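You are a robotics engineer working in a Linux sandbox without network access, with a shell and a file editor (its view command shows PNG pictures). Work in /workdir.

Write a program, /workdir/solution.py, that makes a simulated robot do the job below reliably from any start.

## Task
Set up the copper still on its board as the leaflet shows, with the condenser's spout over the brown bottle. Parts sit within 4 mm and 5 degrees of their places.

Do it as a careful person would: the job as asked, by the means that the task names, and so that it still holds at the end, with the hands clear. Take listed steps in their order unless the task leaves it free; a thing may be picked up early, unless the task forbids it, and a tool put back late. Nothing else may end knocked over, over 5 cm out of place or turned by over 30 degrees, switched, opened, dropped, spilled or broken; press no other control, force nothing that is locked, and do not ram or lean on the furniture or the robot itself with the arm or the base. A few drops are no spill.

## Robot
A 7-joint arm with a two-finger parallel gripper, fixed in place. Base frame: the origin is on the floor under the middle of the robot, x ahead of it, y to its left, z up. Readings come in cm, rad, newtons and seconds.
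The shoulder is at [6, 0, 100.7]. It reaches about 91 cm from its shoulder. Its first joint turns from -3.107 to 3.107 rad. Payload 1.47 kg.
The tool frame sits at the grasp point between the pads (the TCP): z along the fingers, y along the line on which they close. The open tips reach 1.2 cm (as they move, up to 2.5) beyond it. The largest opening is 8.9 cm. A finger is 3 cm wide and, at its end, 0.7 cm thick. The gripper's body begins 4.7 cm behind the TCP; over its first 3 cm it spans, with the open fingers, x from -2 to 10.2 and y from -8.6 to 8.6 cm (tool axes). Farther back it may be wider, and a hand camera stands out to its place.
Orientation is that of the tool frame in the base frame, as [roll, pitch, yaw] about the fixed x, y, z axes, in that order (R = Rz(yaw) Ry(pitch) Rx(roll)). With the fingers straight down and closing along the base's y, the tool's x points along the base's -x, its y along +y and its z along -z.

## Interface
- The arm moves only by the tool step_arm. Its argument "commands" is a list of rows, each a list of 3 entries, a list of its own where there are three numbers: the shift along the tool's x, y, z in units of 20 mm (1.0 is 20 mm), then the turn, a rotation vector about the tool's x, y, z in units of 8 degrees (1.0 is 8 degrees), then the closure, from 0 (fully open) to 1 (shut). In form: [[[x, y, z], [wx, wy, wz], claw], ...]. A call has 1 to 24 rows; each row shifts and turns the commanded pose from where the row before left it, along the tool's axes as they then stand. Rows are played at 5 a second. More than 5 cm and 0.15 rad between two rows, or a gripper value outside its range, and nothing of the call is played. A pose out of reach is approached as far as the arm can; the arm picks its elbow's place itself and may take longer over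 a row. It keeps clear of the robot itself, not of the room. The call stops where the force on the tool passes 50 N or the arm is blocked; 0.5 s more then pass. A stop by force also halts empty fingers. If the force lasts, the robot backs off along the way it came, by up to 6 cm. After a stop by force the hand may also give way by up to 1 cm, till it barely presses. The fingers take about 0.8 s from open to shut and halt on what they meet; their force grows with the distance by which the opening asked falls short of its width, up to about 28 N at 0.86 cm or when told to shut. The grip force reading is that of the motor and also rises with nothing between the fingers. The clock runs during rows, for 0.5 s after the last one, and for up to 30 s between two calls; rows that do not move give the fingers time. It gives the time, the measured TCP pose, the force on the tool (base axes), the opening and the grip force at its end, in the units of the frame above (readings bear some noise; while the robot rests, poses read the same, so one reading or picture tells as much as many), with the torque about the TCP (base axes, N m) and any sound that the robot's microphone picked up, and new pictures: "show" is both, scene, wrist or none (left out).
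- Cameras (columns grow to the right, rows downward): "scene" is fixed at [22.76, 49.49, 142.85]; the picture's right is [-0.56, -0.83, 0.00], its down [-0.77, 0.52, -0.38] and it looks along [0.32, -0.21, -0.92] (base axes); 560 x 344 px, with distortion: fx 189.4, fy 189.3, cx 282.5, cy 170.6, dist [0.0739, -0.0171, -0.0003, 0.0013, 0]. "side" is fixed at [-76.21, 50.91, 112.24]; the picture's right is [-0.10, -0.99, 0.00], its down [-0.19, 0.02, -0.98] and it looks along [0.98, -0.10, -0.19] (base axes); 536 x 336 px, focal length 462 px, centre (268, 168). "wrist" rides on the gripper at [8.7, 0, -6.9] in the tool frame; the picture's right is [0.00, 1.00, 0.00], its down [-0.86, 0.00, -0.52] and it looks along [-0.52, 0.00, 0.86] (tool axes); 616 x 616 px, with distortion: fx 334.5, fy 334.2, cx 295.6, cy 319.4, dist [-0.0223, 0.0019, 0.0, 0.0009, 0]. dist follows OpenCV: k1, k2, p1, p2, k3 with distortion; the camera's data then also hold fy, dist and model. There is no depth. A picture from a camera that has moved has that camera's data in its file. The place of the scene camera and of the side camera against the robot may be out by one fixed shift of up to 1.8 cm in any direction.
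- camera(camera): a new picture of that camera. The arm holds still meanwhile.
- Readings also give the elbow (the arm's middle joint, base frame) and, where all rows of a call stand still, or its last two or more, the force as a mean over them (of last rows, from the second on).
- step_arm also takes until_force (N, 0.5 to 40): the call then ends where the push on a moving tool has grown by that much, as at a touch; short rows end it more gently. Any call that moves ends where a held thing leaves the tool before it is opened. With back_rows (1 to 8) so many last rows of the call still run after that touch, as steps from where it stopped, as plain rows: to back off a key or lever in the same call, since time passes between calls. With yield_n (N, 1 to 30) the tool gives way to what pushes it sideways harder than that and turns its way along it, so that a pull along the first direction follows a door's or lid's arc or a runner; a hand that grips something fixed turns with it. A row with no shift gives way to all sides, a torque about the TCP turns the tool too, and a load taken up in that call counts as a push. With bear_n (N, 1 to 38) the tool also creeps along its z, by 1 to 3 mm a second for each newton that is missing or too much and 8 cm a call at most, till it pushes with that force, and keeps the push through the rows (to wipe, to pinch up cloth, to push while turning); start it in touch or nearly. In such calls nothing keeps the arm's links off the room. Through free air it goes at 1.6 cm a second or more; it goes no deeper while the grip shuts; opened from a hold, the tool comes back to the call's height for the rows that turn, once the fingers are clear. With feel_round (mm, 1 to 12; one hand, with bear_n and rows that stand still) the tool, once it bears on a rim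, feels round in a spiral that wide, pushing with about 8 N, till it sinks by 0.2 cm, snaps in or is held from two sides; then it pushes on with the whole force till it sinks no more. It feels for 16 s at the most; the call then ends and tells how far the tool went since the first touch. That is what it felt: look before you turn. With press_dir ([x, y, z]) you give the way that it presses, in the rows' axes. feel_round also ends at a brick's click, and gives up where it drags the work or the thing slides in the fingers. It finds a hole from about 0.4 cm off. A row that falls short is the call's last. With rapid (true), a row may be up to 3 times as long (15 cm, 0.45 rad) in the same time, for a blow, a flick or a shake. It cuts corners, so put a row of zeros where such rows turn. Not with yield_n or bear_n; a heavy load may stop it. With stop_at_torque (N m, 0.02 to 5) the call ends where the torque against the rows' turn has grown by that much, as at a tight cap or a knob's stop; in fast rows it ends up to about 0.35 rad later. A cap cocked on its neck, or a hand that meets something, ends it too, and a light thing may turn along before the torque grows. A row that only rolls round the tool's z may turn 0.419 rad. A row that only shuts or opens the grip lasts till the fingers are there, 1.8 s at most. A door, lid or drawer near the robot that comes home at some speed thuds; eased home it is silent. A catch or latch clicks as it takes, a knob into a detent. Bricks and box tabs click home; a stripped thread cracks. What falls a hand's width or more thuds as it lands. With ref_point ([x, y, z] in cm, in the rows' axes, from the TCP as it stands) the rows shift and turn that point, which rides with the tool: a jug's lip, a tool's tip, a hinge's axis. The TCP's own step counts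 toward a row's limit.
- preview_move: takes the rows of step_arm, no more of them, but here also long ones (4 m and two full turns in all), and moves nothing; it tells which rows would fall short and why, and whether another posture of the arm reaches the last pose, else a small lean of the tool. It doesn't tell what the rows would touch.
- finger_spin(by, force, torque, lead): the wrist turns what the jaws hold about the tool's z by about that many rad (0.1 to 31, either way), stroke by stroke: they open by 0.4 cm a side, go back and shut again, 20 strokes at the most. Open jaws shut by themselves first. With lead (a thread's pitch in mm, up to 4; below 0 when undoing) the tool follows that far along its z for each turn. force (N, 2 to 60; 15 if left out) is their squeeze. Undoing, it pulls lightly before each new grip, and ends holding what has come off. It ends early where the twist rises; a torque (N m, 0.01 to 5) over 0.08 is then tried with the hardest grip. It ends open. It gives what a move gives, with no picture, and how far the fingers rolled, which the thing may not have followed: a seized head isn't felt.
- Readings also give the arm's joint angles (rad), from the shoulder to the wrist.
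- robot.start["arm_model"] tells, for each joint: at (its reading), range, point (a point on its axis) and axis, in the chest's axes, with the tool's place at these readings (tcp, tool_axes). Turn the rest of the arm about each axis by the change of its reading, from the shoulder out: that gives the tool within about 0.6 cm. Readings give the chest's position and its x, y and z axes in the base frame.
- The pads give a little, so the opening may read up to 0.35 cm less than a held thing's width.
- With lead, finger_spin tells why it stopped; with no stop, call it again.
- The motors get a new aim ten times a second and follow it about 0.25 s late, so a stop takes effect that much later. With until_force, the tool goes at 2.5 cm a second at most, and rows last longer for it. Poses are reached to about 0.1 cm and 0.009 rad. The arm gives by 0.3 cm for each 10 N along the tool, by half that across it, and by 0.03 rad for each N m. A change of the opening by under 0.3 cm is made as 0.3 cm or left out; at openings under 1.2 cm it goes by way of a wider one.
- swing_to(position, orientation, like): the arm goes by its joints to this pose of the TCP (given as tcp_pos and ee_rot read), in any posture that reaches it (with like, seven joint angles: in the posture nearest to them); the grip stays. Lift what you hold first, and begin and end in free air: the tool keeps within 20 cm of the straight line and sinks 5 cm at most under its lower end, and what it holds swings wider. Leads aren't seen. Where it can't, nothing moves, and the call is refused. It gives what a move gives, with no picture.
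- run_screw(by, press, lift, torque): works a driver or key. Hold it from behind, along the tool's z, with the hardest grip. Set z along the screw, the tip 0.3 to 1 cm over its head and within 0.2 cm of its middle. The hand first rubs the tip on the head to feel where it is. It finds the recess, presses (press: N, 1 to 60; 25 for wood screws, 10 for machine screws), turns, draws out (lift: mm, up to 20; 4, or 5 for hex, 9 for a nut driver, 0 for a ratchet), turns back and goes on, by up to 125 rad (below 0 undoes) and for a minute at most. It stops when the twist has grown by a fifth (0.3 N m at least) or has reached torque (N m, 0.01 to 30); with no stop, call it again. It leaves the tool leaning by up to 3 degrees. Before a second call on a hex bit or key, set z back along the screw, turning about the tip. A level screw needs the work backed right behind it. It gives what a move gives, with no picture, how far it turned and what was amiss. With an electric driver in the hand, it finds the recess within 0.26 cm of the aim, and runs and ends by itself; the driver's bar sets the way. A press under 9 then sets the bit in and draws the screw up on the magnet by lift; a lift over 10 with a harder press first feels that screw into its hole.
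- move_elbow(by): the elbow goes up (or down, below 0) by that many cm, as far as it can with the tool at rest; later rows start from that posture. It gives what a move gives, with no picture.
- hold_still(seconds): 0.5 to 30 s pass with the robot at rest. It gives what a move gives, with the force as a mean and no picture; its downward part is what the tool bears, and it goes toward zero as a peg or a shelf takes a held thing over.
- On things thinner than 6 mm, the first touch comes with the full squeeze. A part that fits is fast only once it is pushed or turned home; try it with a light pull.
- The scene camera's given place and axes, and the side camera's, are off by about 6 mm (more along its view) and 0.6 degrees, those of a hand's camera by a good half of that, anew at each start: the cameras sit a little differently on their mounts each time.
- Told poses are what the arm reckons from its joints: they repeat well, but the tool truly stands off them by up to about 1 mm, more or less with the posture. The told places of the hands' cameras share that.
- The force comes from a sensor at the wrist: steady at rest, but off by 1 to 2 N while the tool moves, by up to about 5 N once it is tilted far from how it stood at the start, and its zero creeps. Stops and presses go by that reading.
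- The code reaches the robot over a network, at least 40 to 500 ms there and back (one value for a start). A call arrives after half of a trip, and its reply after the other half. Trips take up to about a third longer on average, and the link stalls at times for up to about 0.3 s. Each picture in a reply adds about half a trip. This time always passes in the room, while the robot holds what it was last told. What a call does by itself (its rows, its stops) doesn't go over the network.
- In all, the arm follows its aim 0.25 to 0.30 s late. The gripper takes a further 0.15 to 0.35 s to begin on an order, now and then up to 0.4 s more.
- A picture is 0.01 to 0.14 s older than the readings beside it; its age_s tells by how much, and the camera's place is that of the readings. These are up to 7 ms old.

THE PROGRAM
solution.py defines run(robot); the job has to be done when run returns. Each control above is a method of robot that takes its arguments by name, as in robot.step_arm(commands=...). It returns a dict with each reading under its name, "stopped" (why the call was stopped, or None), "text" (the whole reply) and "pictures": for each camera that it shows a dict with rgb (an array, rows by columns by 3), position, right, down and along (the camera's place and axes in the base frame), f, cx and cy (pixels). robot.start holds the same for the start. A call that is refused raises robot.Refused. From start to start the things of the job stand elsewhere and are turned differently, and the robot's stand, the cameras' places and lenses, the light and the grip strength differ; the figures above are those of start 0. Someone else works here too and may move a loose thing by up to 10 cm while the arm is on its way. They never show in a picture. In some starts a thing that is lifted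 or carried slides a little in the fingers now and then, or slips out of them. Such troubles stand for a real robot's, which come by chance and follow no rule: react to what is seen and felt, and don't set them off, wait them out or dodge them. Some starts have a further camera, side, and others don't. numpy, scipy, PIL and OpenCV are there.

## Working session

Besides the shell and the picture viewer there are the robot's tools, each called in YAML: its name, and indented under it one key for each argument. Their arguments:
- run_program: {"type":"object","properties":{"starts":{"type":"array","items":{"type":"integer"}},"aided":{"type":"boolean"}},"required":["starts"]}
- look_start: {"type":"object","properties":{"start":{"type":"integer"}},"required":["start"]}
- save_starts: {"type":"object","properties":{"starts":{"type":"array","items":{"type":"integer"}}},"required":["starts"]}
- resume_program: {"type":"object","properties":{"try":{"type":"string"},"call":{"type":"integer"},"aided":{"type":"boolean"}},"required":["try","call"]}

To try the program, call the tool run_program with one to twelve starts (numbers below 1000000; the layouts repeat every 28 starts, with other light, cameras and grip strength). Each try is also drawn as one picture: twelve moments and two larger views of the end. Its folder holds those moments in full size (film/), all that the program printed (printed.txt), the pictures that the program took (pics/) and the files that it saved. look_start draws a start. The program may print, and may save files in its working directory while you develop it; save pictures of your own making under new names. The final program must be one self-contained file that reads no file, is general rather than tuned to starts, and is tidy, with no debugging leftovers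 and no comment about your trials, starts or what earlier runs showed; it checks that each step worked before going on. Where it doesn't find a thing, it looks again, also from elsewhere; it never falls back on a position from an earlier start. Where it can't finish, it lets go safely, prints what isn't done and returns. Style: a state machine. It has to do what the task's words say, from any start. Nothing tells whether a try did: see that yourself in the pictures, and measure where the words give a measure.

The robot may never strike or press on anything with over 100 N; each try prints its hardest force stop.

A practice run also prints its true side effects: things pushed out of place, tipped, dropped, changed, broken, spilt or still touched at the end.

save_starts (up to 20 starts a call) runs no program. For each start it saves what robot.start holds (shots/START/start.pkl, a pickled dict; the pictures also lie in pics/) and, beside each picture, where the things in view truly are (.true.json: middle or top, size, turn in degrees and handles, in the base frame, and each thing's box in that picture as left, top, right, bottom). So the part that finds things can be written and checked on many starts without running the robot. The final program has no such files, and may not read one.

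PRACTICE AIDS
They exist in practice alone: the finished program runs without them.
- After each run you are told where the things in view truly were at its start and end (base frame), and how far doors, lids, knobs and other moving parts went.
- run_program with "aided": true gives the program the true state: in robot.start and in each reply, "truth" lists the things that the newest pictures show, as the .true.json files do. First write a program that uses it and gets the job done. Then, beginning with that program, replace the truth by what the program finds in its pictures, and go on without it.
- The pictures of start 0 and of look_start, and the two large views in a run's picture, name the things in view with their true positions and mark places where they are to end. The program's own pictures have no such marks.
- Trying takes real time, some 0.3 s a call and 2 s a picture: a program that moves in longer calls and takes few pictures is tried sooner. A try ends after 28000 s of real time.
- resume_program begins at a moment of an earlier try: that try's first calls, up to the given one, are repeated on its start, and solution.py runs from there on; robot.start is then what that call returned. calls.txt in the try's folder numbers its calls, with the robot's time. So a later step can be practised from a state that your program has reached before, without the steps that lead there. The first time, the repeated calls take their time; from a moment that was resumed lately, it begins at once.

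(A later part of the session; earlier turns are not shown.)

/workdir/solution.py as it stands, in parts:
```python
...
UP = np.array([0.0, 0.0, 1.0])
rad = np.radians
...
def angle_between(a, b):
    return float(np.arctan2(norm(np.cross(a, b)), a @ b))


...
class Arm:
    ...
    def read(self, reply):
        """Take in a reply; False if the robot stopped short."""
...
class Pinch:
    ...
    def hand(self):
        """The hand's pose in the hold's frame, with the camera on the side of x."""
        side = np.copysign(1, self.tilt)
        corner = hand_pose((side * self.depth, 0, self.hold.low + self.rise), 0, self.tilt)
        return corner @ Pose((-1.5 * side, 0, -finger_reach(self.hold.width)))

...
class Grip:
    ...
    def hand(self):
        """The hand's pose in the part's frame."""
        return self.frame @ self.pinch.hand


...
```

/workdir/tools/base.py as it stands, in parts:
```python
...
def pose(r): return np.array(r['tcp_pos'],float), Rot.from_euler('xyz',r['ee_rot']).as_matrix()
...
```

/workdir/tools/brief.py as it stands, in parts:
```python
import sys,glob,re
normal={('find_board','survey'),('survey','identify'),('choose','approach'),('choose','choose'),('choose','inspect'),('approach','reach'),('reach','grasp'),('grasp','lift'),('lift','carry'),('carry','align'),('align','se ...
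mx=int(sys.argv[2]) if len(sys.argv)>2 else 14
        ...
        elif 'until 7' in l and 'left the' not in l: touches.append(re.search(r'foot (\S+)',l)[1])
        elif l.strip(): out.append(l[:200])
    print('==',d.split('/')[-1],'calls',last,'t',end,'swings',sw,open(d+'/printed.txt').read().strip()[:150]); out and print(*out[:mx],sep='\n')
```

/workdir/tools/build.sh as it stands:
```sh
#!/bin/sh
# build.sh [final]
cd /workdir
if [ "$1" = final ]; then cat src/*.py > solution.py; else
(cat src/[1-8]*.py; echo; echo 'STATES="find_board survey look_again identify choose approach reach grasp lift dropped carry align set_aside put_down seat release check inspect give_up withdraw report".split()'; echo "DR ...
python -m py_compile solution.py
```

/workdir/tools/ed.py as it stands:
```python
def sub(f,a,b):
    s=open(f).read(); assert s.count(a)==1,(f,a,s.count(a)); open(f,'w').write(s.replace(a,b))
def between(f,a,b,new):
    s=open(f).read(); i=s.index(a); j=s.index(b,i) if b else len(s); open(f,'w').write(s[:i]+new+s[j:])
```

```bash
cd /workdir; python tools/brief.py 019 24 | sed 's/stopped in row.*got//; s/the commanded pose.*//' | cut -c1-170
```

```text
== 019_start4 calls 50 t 112 swings 6 Not in place: burner, bottle, stove, pot, sieve, column, head, cup, coil, pipe, thermometer. Reason: TypeError in align: can't multi
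Traceback (most recent call last):
  File "solution.py", line 2194, in g
    try: nxt = f(self)
               ~^^^^^^
  File "solution.py", line 2014, in align
    self.gauge(self.views[-1])
    ~~~~~~~~~~^^^^^^^^^^^^^^^^
  File "solution.py", line 1757, in gauge
    downs = [-UP] + [-hand.R @ then.R[2]] * (angle_between(hand.R[2], then.R[2]) > rad(15))
                    ~~~~~~~~~~~~~~~~~~~~~~^~~~~~~~~~~~~~~~~~~~~~~~~~~~~~~~~~~~~~~~~~~~~~~~~
TypeError: can't multiply sequence by non-int of type 'numpy.bool'
42 burner give_up>set_aside 
42 burner set_aside>put_down 
Traceback (most recent call last):
  File "solution.py", line 2194, in g
    try: nxt = f(self)
               ~^^^^^^
  File "solution.py", line 2074, in put_down
    self.gauge(view)
    ~~~~~~~~~~^^^^^^
  File "solution.py", line 1757, in gauge
    downs = [-UP] + [-hand.R @ then.R[2]] * (angle_between(hand.R[2], then.R[2]) > rad(15))
                    ~~~~~~~~~~~~~~~~~~~~~~^~~~~~~~~~~~~~~~~~~~~~~~~~~~~~~~~~~~~~~~~~~~~~~~~
TypeError: can't multiply sequence by non-int of type 'numpy.bool'
== 019_start5 calls 46 t 91 swings 2 Not in place: burner, bottle, stove, pot, sieve, column, head, cup, coil, pipe, thermometer. Reason: TypeError in align: can't multip
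Traceback (most recent call last):
  File "solution.py", line 2194, in g
    try: nxt = f(self)
               ~^^^^^^
  File "solution.py", line 2014, in align
    self.gauge(self.views[-1])
    ~~~~~~~~~~^^^^^^^^^^^^^^^^
  File "solution.py", line 1757, in gauge
    downs = [-UP] + [-hand.R @ then.R[2]] * (angle_between(hand.R[2], then.R[2]) > rad(15))
                    ~~~~~~~~~~~~~~~~~~~~~~^~~~~~~~~~~~~~~~~~~~~~~~~~~~~~~~~~~~~~~~~~~~~~~~~
TypeError: can't multiply sequence by non-int of type 'numpy.bool'
38 burner give_up>set_aside 
38 burner set_aside>put_down 
Traceback (most recent call last):
  File "solution.py", line 2194, in g
    try: nxt = f(self)
               ~^^^^^^
  File "solution.py", line 2074, in put_down
    self.gauge(view)
    ~~~~~~~~~~^^^^^^
  File "solution.py", line 1757, in gauge
    downs = [-UP] + [-hand.R @ then.R[2]] * (angle_between(hand.R[2], then.R[2]) > rad(15))
                    ~~~~~~~~~~~~~~~~~~~~~~^~~~~~~~~~~~~~~~~~~~~~~~~~~~~~~~~~~~~~~~~~~~~~~~~
TypeError: can't multiply sequence by non-int of type 'numpy.bool'
== 019_start7 calls 44 t 82 swings 3 Not in place: burner, bottle, stove, pot, sieve, column, head, cup, coil, pipe, thermometer. Reason: TypeError in align: can't multip
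Traceback (most recent call last):
  File "solution.py", line 2194, in g
    try: nxt = f(self)
               ~^^^^^^
  File "solution.py", line 2014, in align
    self.gauge(self.views[-1])
    ~~~~~~~~~~^^^^^^^^^^^^^^^^
  File "solution.py", line 1757, in gauge
    downs = [-UP] + [-hand.R @ then.R[2]] * (angle_between(hand.R[2], then.R[2]) > rad(15))
                    ~~~~~~~~~~~~~~~~~~~~~~^~~~~~~~~~~~~~~~~~~~~~~~~~~~~~~~~~~~~~~~~~~~~~~~~
TypeError: can't multiply sequence by non-int of type 'numpy.bool'
39 burner give_up>set_aside 
39 burner set_aside>put_down 
Traceback (most recent call last):
  File "solution.py", line 2194, in g
    try: nxt = f(self)
               ~^^^^^^
  File "solution.py", line 2074, in put_down
    self.gauge(view)
    ~~~~~~~~~~^^^^^^
  File "solution.py", line 1757, in gauge
    downs = [-UP] + [-hand.R @ then.R[2]] * (angle_between(hand.R[2], then.R[2]) > rad(15))
                    ~~~~~~~~~~~~~~~~~~~~~~^~~~~~~~~~~~~~~~~~~~~~~~~~~~~~~~~~~~~~~~~~~~~~~~~
TypeError: can't multiply sequence by non-int of type 'numpy.bool'
== 019_start10 calls 53 t 110 swings 6 Not in place: burner, bottle, stove, pot, sieve, column, head, cup, coil, pipe, thermometer. Reason: TypeError in align: can't mult
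Traceback (most recent call last):
  File "solution.py", line 2194, in g
    try: nxt = f(self)
               ~^^^^^^
  File "solution.py", line 2014, in align
    self.gauge(self.views[-1])
    ~~~~~~~~~~^^^^^^^^^^^^^^^^
  File "solution.py", line 1757, in gauge
    downs = [-UP] + [-hand.R @ then.R[2]] * (angle_between(hand.R[2], then.R[2]) > rad(15))
                    ~~~~~~~~~~~~~~~~~~~~~~^~~~~~~~~~~~~~~~~~~~~~~~~~~~~~~~~~~~~~~~~~~~~~~~~
TypeError: can't multiply sequence by non-int of type 'numpy.bool'
39 burner give_up>set_aside 
39 burner set_aside>put_down 
    #41 step_arm until None off [-20.48  17.93   3.32] F [ 0.3  0.1 -0.4] w 3.79 foot 13.48 | heard: thud / stopped in row 5: the held thing left the tool; 
41 burner put_down>dropped 
51 burner choose>give_up  TypeError in align: can't multiply sequence by non-int of type 'numpy.bool'
51 burner give_up>withdraw 
== 019_start12 calls 52 t 108 swings 6 Not in place: burner, bottle, stove, pot, sieve, column, head, cup, coil, pipe, thermometer. Reason: TypeError in align: can't mult
Traceback (most recent call last):
  File "solution.py", line 2194, in g
    try: nxt = f(self)
               ~^^^^^^
  File "solution.py", line 2014, in align
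    self.gauge(self.views[-1])
    ~~~~~~~~~~^^^^^^^^^^^^^^^^
  File "solution.py", line 1757, in gauge
    downs = [-UP] + [-hand.R @ then.R[2]] * (angle_between(hand.R[2], then.R[2]) > rad(15))
                    ~~~~~~~~~~~~~~~~~~~~~~^~~~~~~~~~~~~~~~~~~~~~~~~~~~~~~~~~~~~~~~~~~~~~~~~
TypeError: can't multiply sequence by non-int of type 'numpy.bool'
44 burner give_up>set_aside 
44 burner set_aside>put_down 
Traceback (most recent call last):
  File "solution.py", line 2194, in g
    try: nxt = f(self)
               ~^^^^^^
  File "solution.py", line 2074, in put_down
    self.gauge(view)
    ~~~~~~~~~~^^^^^^
  File "solution.py", line 1757, in gauge
    downs = [-UP] + [-hand.R @ then.R[2]] * (angle_between(hand.R[2], then.R[2]) > rad(15))
                    ~~~~~~~~~~~~~~~~~~~~~~^~~~~~~~~~~~~~~~~~~~~~~~~~~~~~~~~~~~~~~~~~~~~~~~~
TypeError: can't multiply sequence by non-int of type 'numpy.bool'
== 019_start13 calls 44 t 93 swings 2 Not in place: burner, bottle, stove, pot, sieve, column, head, cup, coil, pipe, thermometer. Reason: TypeError in align: can't multi
Traceback (most recent call last):
  File "solution.py", line 2194, in g
    try: nxt = f(self)
               ~^^^^^^
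  File "solution.py", line 2014, in align
    self.gauge(self.views[-1])
    ~~~~~~~~~~^^^^^^^^^^^^^^^^
  File "solution.py", line 1757, in gauge
    downs = [-UP] + [-hand.R @ then.R[2]] * (angle_between(hand.R[2], then.R[2]) > rad(15))
                    ~~~~~~~~~~~~~~~~~~~~~~^~~~~~~~~~~~~~~~~~~~~~~~~~~~~~~~~~~~~~~~~~~~~~~~~
TypeError: can't multiply sequence by non-int of type 'numpy.bool'
36 burner give_up>set_aside 
36 burner set_aside>put_down 
Traceback (most recent call last):
  File "solution.py", line 2194, in g
    try: nxt = f(self)
               ~^^^^^^
  File "solution.py", line 2074, in put_down
    self.gauge(view)
    ~~~~~~~~~~^^^^^^
  File "solution.py", line 1757, in gauge
    downs = [-UP] + [-hand.R @ then.R[2]] * (angle_between(hand.R[2], then.R[2]) > rad(15))
                    ~~~~~~~~~~~~~~~~~~~~~~^~~~~~~~~~~~~~~~~~~~~~~~~~~~~~~~~~~~~~~~~~~~~~~~~
TypeError: can't multiply sequence by non-int of type 'numpy.bool'
```

```bash
cd /workdir; python - <<'EOF'
exec(open('/workdir/tools/ed.py').read())
sub('/workdir/src/80_job.py','downs = [-UP] + [-hand.R @ then.R[2]] * (angle_between(hand.R[2], then.R[2]) > rad(15))','downs = [-UP, -hand.R @ then.R[2]] if angle_between(hand.R[2], then.R[2]) > rad(15) else [-UP]')
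f='/workdir/tools/brief.py'
sub(f,"        elif l.strip(): out.append(l[:200])","        elif l.startswith(('Traceback','  File \"solution.py\", line 21','  File \"solution.py\", line 22')) or (l.startswith('    ') and not l.startswith('    #') and 'REFUSED' not in l): pass\n        elif l.strip(): out.append(re.sub(r'stopped in row \\d+: |;? ?the commanded pose[^/]*|step_arm |until None ','',l.strip())[:150])")
sub(f,"('dropped','look_again'),","('dropped','look_again'),('carry','dropped'),")
EOF
rm -rf runs/019_*; tools/build.sh "any any" 1
```

```text
(no output)
```

run_program:
  starts: [4]
  aided: true

```text
start 4: the program ran to its end; ended at 784 s after 367 calls; force stops 0; side effects: none; picture: runs/020_start4/film.png
truly, at the start (base frame, cm): spirit burner middle [23.6, 39.1, 75.1], turned 79.0 degrees; stove ring middle [15.2, 60.5, 75.8], turned -33.0 degrees; copper pot middle [5.8, 52.3, 76.9], turned 40.0 degrees; herb sieve middle [15.2, 42.5, 74.8], turned -82.0 degrees; herb column middle [31.6, 63.5, 75.6], turned 67.0 degrees; onion head middle [21.5, 69.3, 76.6], turned -50.0 degrees; receiver bottle middle [30.4, 32.4, 76.6], turned 81.0 degrees; condenser cup middle [44.3, 13.8, 76.3], turned -74.0 degrees; cooling coil middle [49.2, 27.1, 77.5], turned -139.0 degrees; swan neck pipe middle [23.2, 30.2, 79.7], turned -45.0 degrees; dial thermometer middle [30.9, 15.9, 74.8], turned -105.0 degrees; still leaflet middle [52.1, 42.9, 87.5], turned -46.0 degrees; kettle lid middle [74.0, -1.8, 112.5], turned to -0.0 degrees (shut 0.0, open 82.0); kettle base middle [73.7, -1.6, 92.1], turned -45.0 degrees; kettle middle [75.9, -3.8, 102.4], turned -45.0 degrees; mug middle [59.4, -21.2, 95.7], turned -45.0 degrees
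truly, at the end (base frame, cm): spirit burner middle [29.3, 46.3, 76.7], turned 119.0 degrees; stove ring middle [29.3, 46.2, 77.4], turned -33.0 degrees; copper pot middle [29.3, 46.3, 83.3], turned 40.0 degrees; herb sieve middle [29.4, 46.3, 86.8], turned -78.0 degrees; herb column middle [29.4, 46.2, 88.8], turned 106.0 degrees; onion head middle [29.3, 46.3, 94.0], turned -100.0 degrees; receiver bottle middle [42.1, 33.3, 78.2], turned 163.0 degrees; condenser cup middle [38.8, 36.7, 86.0], turned -43.0 degrees; cooling coil middle [37.4, 38.2, 87.6], turned -139.0 degrees; swan neck pipe middle [33.4, 42.3, 96.4], turned -45.0 degrees; dial thermometer middle [30.4, 45.3, 102.1], turned -109.0 degrees; still leaflet middle [52.1, 42.9, 87.5], turned -46.0 degrees
truly, parts that move: kettle lid turns from 0 (shut) to 82 (open) degrees: -0 at the start, -0 to -0 on the way, -0 at the end; kettle switch turns from 0 (shut) to 14 (open) degrees: 0 at the start, 0 to 0 on the way, 0 at the end
The still is set up.
```

```bash
cd /workdir; ls runs | tail -2; python tools/brief.py 020 30
```

```text
018_start3
020_start4
== 020_start4 calls 367 t 784 swings 19 The still is set up.
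57 bottle reach>look_again  missing ['bottle']
#145 off [ -8.37   1.12 -13.  ] F [ 0.5 -0.1  0.2] w 2.95 foot 5.91 | mean force: [0.72, -0.15, 0.46] / FORCED DROP sieve left the tool
#192 off [ 2.32  1.21 -0.57] F [ 0.5  0.6 -0.1] w 7.25 foot 1.76 | mean force: [0.4, 0.38, -0.09] / FORCED DROP column left the tool
```

run_program:
  starts: [5,7,10,12,13,14]
  aided: true

```text
start 5: the program ran to its end; ended at 304 s after 156 calls; force stops 0; side effects: none; picture: runs/021_start5/film.png
truly, at the start (base frame, cm): spirit burner middle [46.2, 66.8, 75.1], turned -9.0 degrees; stove ring middle [28.2, 60.0, 75.8], turned -45.0 degrees; copper pot middle [18.8, 51.9, 76.9], turned 143.0 degrees; herb sieve middle [32.1, 45.0, 74.8], turned 153.0 degrees; herb column middle [41.3, 60.5, 75.6], turned -48.0 degrees; onion head middle [36.2, 71.2, 76.6], turned 0.0 degrees; receiver bottle middle [50.2, 27.2, 76.6], turned 133.0 degrees; condenser cup middle [56.5, 16.8, 76.3], turned -17.0 degrees; cooling coil middle [64.1, 23.6, 77.5], turned -103.0 degrees; swan neck pipe middle [37.4, 30.2, 79.7], turned -45.0 degrees; dial thermometer middle [56.2, 28.7, 74.8], turned -48.0 degrees
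truly, at the end (base frame, cm): spirit burner middle [43.4, 46.3, 76.7], turned -88.0 degrees; stove ring middle [43.5, 46.2, 77.4], turned -45.0 degrees; copper pot middle [43.5, 46.2, 83.3], turned 143.0 degrees; herb sieve middle [43.5, 46.2, 86.8], turned 173.0 degrees; herb column middle [46.0, 57.2, 75.8], turned -106.0 degrees; onion head middle [36.2, 71.2, 76.6], turned 0.0 degrees; receiver bottle middle [56.2, 33.3, 78.2], turned -168.0 degrees; condenser cup middle [56.5, 16.8, 76.3], turned -17.0 degrees; cooling coil middle [64.1, 23.6, 77.5], turned -103.0 degrees; swan neck pipe middle [37.4, 30.2, 79.7], turned -45.0 degrees; dial thermometer middle [56.2, 28.7, 74.8], turned -48.0 degrees
truly, parts that move: kettle switch turns from 0 (shut) to 14 (open) degrees: 0 at the start, 0 to 0 on the way, 0 at the end
Not in place: column, head, cup, coil, pipe, thermometer. Reason: the hand has no room to take the column.

start 7: the program ran to its end; ended at 655 s after 359 calls; force stops 0; side effects: none; picture: runs/021_start7/film.png
truly, at the start (base frame, cm): spirit burner middle [29.6, 35.9, 75.1], turned -46.0 degrees; stove ring middle [25.3, 55.2, 75.8], turned 40.0 degrees; copper pot middle [17.3, 44.0, 76.9], turned -1.0 degrees; herb sieve middle [45.0, 49.9, 74.8], turned 33.0 degrees; herb column middle [43.2, 58.4, 75.6], turned 136.0 degrees; onion head middle [32.5, 63.1, 76.6], turned 18.0 degrees; receiver bottle middle [64.2, 17.0, 76.6], turned -3.0 degrees; condenser cup middle [58.1, 4.9, 76.3], turned 81.0 degrees; cooling coil middle [40.9, 29.1, 77.5], turned 103.0 degrees; swan neck pipe middle [37.4, 23.1, 79.7], turned -45.0 degrees; dial thermometer middle [49.8, 19.7, 74.8], turned 23.0 degrees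; mug middle [73.5, -28.3, 95.7], turned -45.0 degrees; kettle lid middle [88.1, -8.9, 112.5], turned to -0.0 degrees (shut 0.0, open 82.0); kettle switch middle [84.9, -19.4, 94.8], turned to 0.0 degrees (shut 0.0, open 14.0); kettle base middle [87.8, -8.6, 92.1], turned -45.0 degrees; kettle middle [90.0, -10.9, 102.4], turned -45.0 degrees
truly, at the end (base frame, cm): spirit burner middle [43.3, 39.2, 76.7], turned -47.0 degrees; stove ring middle [43.4, 39.2, 77.4], turned 0.0 degrees; copper pot middle [43.3, 39.1, 83.3], turned -3.0 degrees; herb sieve middle [43.2, 39.1, 86.8], turned 50.0 degrees; herb column middle [43.3, 39.1, 88.8], turned 136.0 degrees; onion head middle [43.3, 39.1, 94.0], turned -22.0 degrees; receiver bottle middle [56.1, 26.2, 78.2], turned -13.0 degrees; condenser cup middle [53.0, 29.5, 86.0], turned -45.0 degrees; cooling coil middle [51.5, 31.1, 87.6], turned 103.0 degrees; swan neck pipe middle [47.3, 35.1, 96.4], turned -45.0 degrees; dial thermometer middle [44.2, 38.1, 102.1], turned 23.0 degrees
truly, parts that move: kettle lid turns from 0 (shut) to 82 (open) degrees: -0 at the start, -0 to -0 on the way, -0 at the end; kettle switch turns from 0 (shut) to 14 (open) degrees: 0 at the start, 0 to 0 on the way, 0 at the end
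The still is set up.

start 10: the program ran to its end; ended at 1408 s after 720 calls; force stops 0; side effects: none; picture: runs/021_start10/film.png
truly, at the start (base frame, cm): spirit burner middle [19.8, 41.4, 75.1], turned 49.0 degrees; stove ring middle [9.5, 66.4, 75.8], turned -47.0 degrees; copper pot middle [5.8, 50.8, 76.9], turned -26.0 degrees; herb sieve middle [23.8, 62.4, 74.8], turned -162.0 degrees; herb column middle [26.7, 71.9, 75.6], turned 130.0 degrees; onion head middle [17.2, 75.0, 76.6], turned -44.0 degrees; receiver bottle middle [30.8, 33.0, 76.6], turned -44.0 degrees; condenser cup middle [37.7, 13.1, 76.3], turned 166.0 degrees; cooling coil middle [46.1, 23.2, 77.5], turned -106.0 degrees; swan neck pipe middle [19.7, 33.8, 79.7], turned -45.0 degrees; dial thermometer middle [41.5, 31.8, 74.8], turned -71.0 degrees; still leaflet middle [48.1, 46.4, 87.5], turned -45.0 degrees
truly, at the end (base frame, cm): spirit burner middle [25.8, 49.7, 76.7], turned 69.0 degrees; stove ring middle [25.7, 49.7, 77.4], turned -51.0 degrees; copper pot middle [25.7, 49.8, 83.3], turned -31.0 degrees; herb sieve middle [25.7, 49.8, 86.8], turned -161.0 degrees; herb column middle [25.7, 49.8, 88.8], turned 130.0 degrees; onion head middle [25.8, 49.8, 94.0], turned -85.0 degrees; receiver bottle middle [38.6, 36.8, 78.2], turned -33.0 degrees; condenser cup middle [35.3, 40.1, 86.0], turned -46.0 degrees; cooling coil middle [33.9, 41.7, 87.6], turned -103.0 degrees; swan neck pipe middle [29.9, 45.7, 96.4], turned -45.0 degrees; dial thermometer middle [26.9, 48.8, 104.1], turned 170.0 degrees; still leaflet middle [48.1, 46.4, 87.5], turned -45.0 degrees
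truly, parts that move: kettle lid turns from 0 (shut) to 82 (open) degrees: -0 at the start, -0 to -0 on the way, -0 at the end; kettle switch turns from 0 (shut) to 14 (open) degrees: 0 at the start, 0 to 0 on the way, 0 at the end
Not in place: thermometer. Reason: the thermometer doesn't get to its place.

start 12: the program ran to its end; ended at 1061 s after 455 calls; force stops 0; side effects: none; picture: runs/021_start12/film.png
truly, at the start (base frame, cm): spirit burner middle [31.9, 29.6, 75.1], turned 121.0 degrees; stove ring middle [24.9, 48.4, 75.8], turned -46.0 degrees; copper pot middle [16.7, 40.7, 76.9], turned -43.0 degrees; herb sieve middle [25.3, 34.5, 74.8], turned -14.0 degrees; herb column middle [42.9, 49.8, 75.6], turned 174.0 degrees; onion head middle [31.2, 60.3, 76.6], turned -41.0 degrees; receiver bottle middle [66.6, 7.5, 76.6], turned 105.0 degrees; condenser cup middle [49.7, 8.8, 76.3], turned 148.0 degrees; cooling coil middle [58.7, 13.7, 77.5], turned -140.0 degrees; swan neck pipe middle [33.8, 19.6, 79.7], turned -45.0 degrees; dial thermometer middle [39.4, 23.7, 74.8], turned 88.0 degrees
truly, at the end (base frame, cm): spirit burner middle [39.9, 35.5, 76.7], turned 151.0 degrees; stove ring middle [39.9, 35.6, 77.4], turned -45.0 degrees; copper pot middle [39.9, 35.6, 83.3], turned -43.0 degrees; herb sieve middle [40.0, 35.6, 86.8], turned 26.0 degrees; herb column middle [39.9, 35.6, 88.8], turned -136.0 degrees; onion head middle [39.9, 35.6, 94.0], turned -111.0 degrees; receiver bottle middle [52.6, 22.8, 78.2], turned -35.0 degrees; condenser cup middle [49.4, 26.1, 86.0], turned -45.0 degrees; cooling coil middle [48.0, 27.5, 87.6], turned -130.0 degrees; swan neck pipe middle [44.0, 31.5, 96.4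], turned -45.0 degrees; dial thermometer middle [41.0, 34.6, 102.1], turned 53.0 degrees
truly, parts that move: kettle lid turns from 0 (shut) to 82 (open) degrees: -0 at the start, -0 to -0 on the way, -0 at the end; kettle switch turns from 0 (shut) to 14 (open) degrees: 0 at the start, 0 to 0 on the way, 0 at the end
The still is set up.

start 13: the program ran to its end; ended at 597 s after 296 calls; force stops 0; side effects: none; picture: runs/021_start13/film.png
truly, at the start (base frame, cm): spirit burner middle [32.0, 5.5, 75.1], turned 36.0 degrees; stove ring middle [48.6, 18.1, 75.8], turned -89.0 degrees; copper pot middle [32.8, 19.4, 76.9], turned 180.0 degrees; herb sieve middle [39.9, 9.5, 74.8], turned -89.0 degrees; herb column middle [56.5, 7.7, 75.6], turned 17.0 degrees; onion head middle [59.7, 16.9, 76.6], turned -86.0 degrees; receiver bottle middle [44.7, -30.9, 76.6], turned -7.0 degrees; condenser cup middle [34.6, -35.8, 76.3], turned -172.0 degrees; cooling coil middle [36.2, -26.3, 77.5], turned -130.0 degrees; swan neck pipe middle [32.8, -10.1, 79.7], turned -90.0 degrees; dial thermometer middle [41.8, 1.1, 74.8], turned -30.0 degrees; mug middle [22.0, -72.0, 95.7], turned -90.0 degrees; kettle lid middle [46.1, -68.5, 112.5], turned to -0.0 degrees (shut 0.0, open 82.0); kettle base middle [46.0, -68.2, 92.1], turned -90.0 degrees; kettle middle [46.0, -71.3, 102.4], turned -90.0 degrees; kettle switch middle [36.3, -73.7, 94.8], turned to 0.0 degrees (shut 0.0, open 14.0)
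truly, at the end (base frame, cm): spirit burner middle [48.4, -2.9, 76.7], turned 36.0 degrees; stove ring middle [48.4, -2.9, 77.4], turned -99.0 degrees; copper pot middle [48.4, -3.0, 83.3], turned -175.0 degrees; herb sieve middle [48.5, -2.9, 86.8], turned -109.0 degrees; herb column middle [48.4, -2.8, 88.8], turned 7.0 degrees; onion head middle [48.5, -2.8, 94.0], turned -155.0 degrees; receiver bottle middle [48.4, -21.2, 78.2], turned -10.0 degrees; condenser cup middle [48.3, -16.5, 86.0], turned -90.0 degrees; cooling coil middle [48.3, -14.5, 87.6], turned -130.0 degrees; swan neck pipe middle [37.8, -9.8, 73.7], turned -65.0 degrees; dial thermometer middle [41.8, 1.1, 74.8], turned -30.0 degrees; still leaflet middle [62.0, -23.0, 87.5], turned -90.0 degrees
truly, parts that move: kettle lid turns from 0 (shut) to 82 (open) degrees: -0 at the start, -0 to -0 on the way, -0 at the end; kettle switch turns from 0 (shut) to 14 (open) degrees: 0 at the start, 0 to 0 on the way, 0 at the end
Not in place: pipe, thermometer. Reason: the hand has no room to take the pipe.

start 14: the program ran to its end; ended at 1105 s after 632 calls; force stops 0; side effects: none; picture: runs/021_start14/film.png
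truly, at the start (base frame, cm): spirit burner middle [20.2, 63.8, 75.1], turned -138.0 degrees; stove ring middle [10.8, 68.5, 75.8], turned 28.0 degrees; copper pot middle [3.1, 55.9, 76.9], turned 61.0 degrees; herb sieve middle [14.3, 48.7, 74.8], turned -137.0 degrees; herb column middle [30.4, 68.1, 75.6], turned -133.0 degrees; onion head middle [21.0, 74.4, 76.6], turned -46.0 degrees; receiver bottle middle [36.3, 26.9, 76.6], turned -57.0 degrees; condenser cup middle [43.9, 17.6, 76.3], turned -5.0 degrees; cooling coil middle [49.9, 31.6, 77.5], turned -96.0 degrees; swan neck pipe middle [23.2, 37.3, 79.7], turned -45.0 degrees; dial thermometer middle [29.5, 41.5, 74.8], turned -126.0 degrees
truly, at the end (base frame, cm): spirit burner middle [29.3, 53.3, 76.7], turned -138.0 degrees; stove ring middle [29.2, 53.3, 77.4], turned 28.0 degrees; copper pot middle [29.2, 53.3, 83.3], turned 61.0 degrees; herb sieve middle [29.2, 53.3, 86.8], turned -107.0 degrees; herb column middle [29.2, 53.2, 88.8], turned -131.0 degrees; onion head middle [29.2, 53.2, 94.0], turned -67.0 degrees; receiver bottle middle [42.2, 40.3, 78.2], turned -37.0 degrees; condenser cup middle [38.9, 43.8, 86.0], turned -44.0 degrees; cooling coil middle [37.5, 45.3, 87.6], turned -96.0 degrees; swan neck pipe middle [33.4, 49.3, 96.4], turned -43.0 degrees; dial thermometer middle [30.4, 52.2, 104.1], turned -147.0 degrees
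truly, parts that move: kettle lid turns from 0 (shut) to 82 (open) degrees: -0 at the start, -0 to -0 on the way, -0 at the end; kettle switch turns from 0 (shut) to 14 (open) degrees: 0 at the start, 0 to 0 on the way, 0 at the end
Not in place: thermometer. Reason: the thermometer doesn't get to its place.
```

```bash
cd /workdir; sed -i 's/out.append(re.sub(r.stopped in row/out.append(re.sub(r'"'"'mean force[^\/]*|stopped in row/' tools/brief.py; python tools/brief.py 021 24
```

```text
== 021_start5 calls 156 t 304 swings 3 Not in place: column, head, cup, coil, pipe, thermometer. Reason: the hand has no room to take the column.
38 burner align>seat refit [-0.14  0.03 -0.11] burner lean 0 err [ 0.08 -0.04  0.13] tilt 1 yaw 54
126 sieve align>seat refit [-0.13 -0.   -0.08] sieve lean 1 err [ 0.01 -0.04 -0.02] tilt 0 yaw -108
#145 off [ 1.41  0.8  -2.69] F [0.  0.  0.2] w 7.23 foot 11.65 | / FORCED DROP column left the tool
155 column identify>choose missing [] fallen [('column', 89)]
155 column choose>give_up  the hand has no room to take the column
155 column give_up>withdraw 
== 021_start7 calls 359 t 655 swings 16 The still is set up.
#73 until 4.0 off [-0.12 -0.    2.84] F [0.1 0.  0.1] w 8.87  | touch
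74 stove reach>look_again  missing ['stove']
#117 off [-14.98   8.58  -9.21] F [-0.2  0.2  0. ] w 7.28 foot 6.99 | / FORCED DROP pot left the tool
#165 off [-0.04 -0.02 -0.04] F [ 0.   0.  -0.2] w 2.96 foot 15.49 | / heard: thud / FORCED DROP sieve left the tool
== 021_start10 calls 720 t 1408 swings 57 Not in place: thermometer. Reason: the thermometer doesn't get to its place.
62 bottle align>seat refit [-0.17  0.03  0.75] bottle lean 0 err [ 0.08 -0.11 -0.09] tilt 0 yaw 84
#95 until 4.0 off [-0.06 -0.3   1.26] F [ 0.2 -0.8  1.2] w 7.27  | touch
96 pot reach>look_again  missing ['pot']
#182 off [0.07 0.43 1.42] F [-0.2 -0.7 11.7] w 3.48  |
#184 off [0.07 0.41 1.42] F [-0.2 -0.7 11.6] w 3.48  |
#185 until 4.0 off [ 0.08 -1.5   7.02] F [ 0.1 -0.4  0. ] w 3.48  | touch
#186 off [0.02 0.41 1.45] F [ 0.7  3.5 12.8] w 3.48  |
186 head reach>look_again  missing ['head']
#187 off [-0.04 -0.33 -1.38] F [ 0.3 -0.6 -0.2] w 3.48  |
#188 off [-0.01 -0.34 -1.43] F [ 0.2 -0.6  0. ] w 8.88  | 
#189 off [ 0.04 -0.05 -1.22] F [0.3 0.1 0.2] w 8.88  |
#191 off [ 0.09 -0.1  -1.2 ] F [-0.2 -0.5  0.2] w 8.88  |
#193 off [ 0.03 -0.04 -1.23] F [ 0.4 -0.2 -0.2] w 8.88  |
#195 off [ 0.   -0.3  -1.24] F [ 0.7 -0.6  0.2] w 3.53  |
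#197 off [-0.06 -0.43 -1.33] F [ 0.2 -0.2  0.6] w 3.55  |
#203 until 4.0 off [-0.41 -0.7   1.43] F [-1.1 -1.9  0.1] w 3.55  | touch
204 head reach>look_again  missing ['head']
#237 off [0.06 0.05 0.35] F [ 0.2 -0.5  0.3] w 3.48  | 
#251 off [  5.44 -17.19  -9.55] F [-0.2  0.   0.1] w 7.39 foot 3.45 | / FORCED DROP cup left the tool
#277 off [ -0.09 -21.58 -13.46] F [ 0.3  0.1 -0.1] w 4.68 foot 5.12 | the held thing left the tool
#381 off [ 0.12  0.02 -0.06] F [ 0.3 -0.3  0. ] w 4.51 foot 9.11 | / FORCED DROP thermometer left the tool
395 thermometer approach>choose thermometer lean 12 err [-0.44 -0.48 -2.32] tilt 180 yaw -141 at [ -8.55 -23.6   -2.28]
426 thermometer check>choose thermometer lean 0 err [-0.01  0.06 -2.56] tilt 180 yaw -141 at [-0.72  5.81 26.78]
459 thermometer check>choose thermometer lean 0 err [ 0.02  0.07 -2.5 ] tilt 180 yaw -150 at [-0.55  5.82 26.84]
== 021_start12 calls 455 t 1061 swings 32 The still is set up.
#237 off [ 3.58 -5.24 -2.12] F [ 0.3 -0.5 -0.1] w 3.55 foot 16.18 | / heard: thud / FORCED DROP coil left the tool
246 coil identify>choose missing [] fallen [('coil', 90)]
246 coil choose>approach coil PARK cost 4.8 hand [115.   0. -15.]
254 coil approach>choose coil lean 93 err [-1.84  3.92  2.99] tilt 90 yaw -14 at [-10.72 -24.27   2.52]
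254 coil choose>approach coil PARK cost 8.2 hand [115.   3. -19.]
281 coil check>choose coil lean 91 err [-4.07  1.22  3.11] tilt 90 yaw -2 at [-4.57 32.83  2.44]
281 coil choose>approach coil PARK cost 2.2 hand [161.  31.   1.]
#300 until 4.0 off [ 0.02 -0.    1.58] F [ 0.9 -0.8  0.3] w 1.92 foot 0.58 | touch
309 coil check>choose coil lean 0 err [ 0.08 -0.05  0.07] tilt 0 yaw 55 at [-9.52 26.08  0.  ]
#344 off [-3.29 -0.98 -5.15] F [ 1.  -0.3 -0.7] w 3.16 foot 16.45 | / FORCED DROP pipe left the tool
363 pipe identify>choose missing [] fallen [('pipe', 110)]
363 pipe choose>approach pipe PARK cost 8.6 hand [-44.  50.   1.]
#372 until 4.0 off [0.01 0.04 0.07] F [ 1.3 -0.5  0.6] w 3.13  | touch
393 pipe check>choose pipe lean 9 err [-1.34  0.12  1.26] tilt 4 yaw 7 at [-16.32   7.26   1.18]
   pipe touches 1.16 17.63
== 021_start13 calls 296 t 597 swings 14 Not in place: pipe, thermometer. Reason: the hand has no room to take the pipe.
69 stove approach>look_again  missing ['stove']
#116 off [0.01 0.03 0.03] F [-0.3 -0.1  0.2] w 7.24 foot 7.78 | / FORCED DROP pot left the tool
#284 off [ -7.61   4.02 -12.94] F [-0.2  0.   0.4] w 3.16 foot 8.66 | / heard: thud / FORCED DROP pipe left the tool
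294 pipe identify>choose missing [] fallen [('pipe', 91)]
294 pipe choose>give_up  the hand has no room to take the pipe
294 pipe give_up>withdraw 
== 021_start14 calls 632 t 1105 swings 33 Not in place: thermometer. Reason: the thermometer doesn't get to its place.
#150 off [ 0.04 -0.01  0.02] F [-0.1  0.2 -0.6] w 7.28 foot 8.26 | / FORCED DROP column left the tool
#304 off [ 1.73  3.08 -5.72] F [ 0.4  0.2 -0.2] w 4.51 foot 8.13 | / FORCED DROP thermometer left the tool
322 thermometer approach>choose thermometer lean 0 err [-0.03  0.05 -2.42] tilt 180 yaw -67 at [-9.28 -7.35 -2.44]
353 thermometer check>choose thermometer lean 0 err [-0.08  0.05 -2.49] tilt 180 yaw -54 at [ 0.09  5.91 26.79]
384 thermometer check>choose thermometer lean 0 err [-0.06  0.1  -2.49] tilt 180 yaw -55 at [-0.    5.79 26.8 ]
415 thermometer check>choose thermometer lean 0 err [-0.01  0.04 -2.42] tilt 180 yaw -39 at [ 0.07  5.92 26.86]
446 thermometer check>choose thermometer lean 0 err [-0.03  0.03 -2.45] tilt 180 yaw -52 at [-0.03  5.86 26.84]
476 thermometer check>choose thermometer lean 0 err [-0.02 -0.01 -2.51] tilt 180 yaw -40 at [ 0.02  5.9  26.78]
506 thermometer check>choose thermometer lean 0 err [-0.02  0.03 -2.45] tilt 180 yaw -31 at [-0.1   5.92 26.83]
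537 thermometer check>choose thermometer lean 0 err [-0.07  0.07 -2.47] tilt 180 yaw -34 at [ 0.04  5.84 26.81]
568 thermometer check>choose thermometer lean 0 err [-0.03  0.07 -2.42] tilt 180 yaw -29 at [ 0.07  5.82 26.87]
599 thermometer check>choose thermometer lean 0 err [-0.1   0.04 -2.5 ] tilt 180 yaw -33 at [-0.    5.84 26.79]
630 thermometer check>choose thermometer lean 0 err [-0.09  0.07 -2.49] tilt 180 yaw -34 at [ 0.1   5.78 26.8 ]
630 thermometer choose>give_up  the thermometer doesn't get to its place
630 thermometer give_up>withdraw 
```

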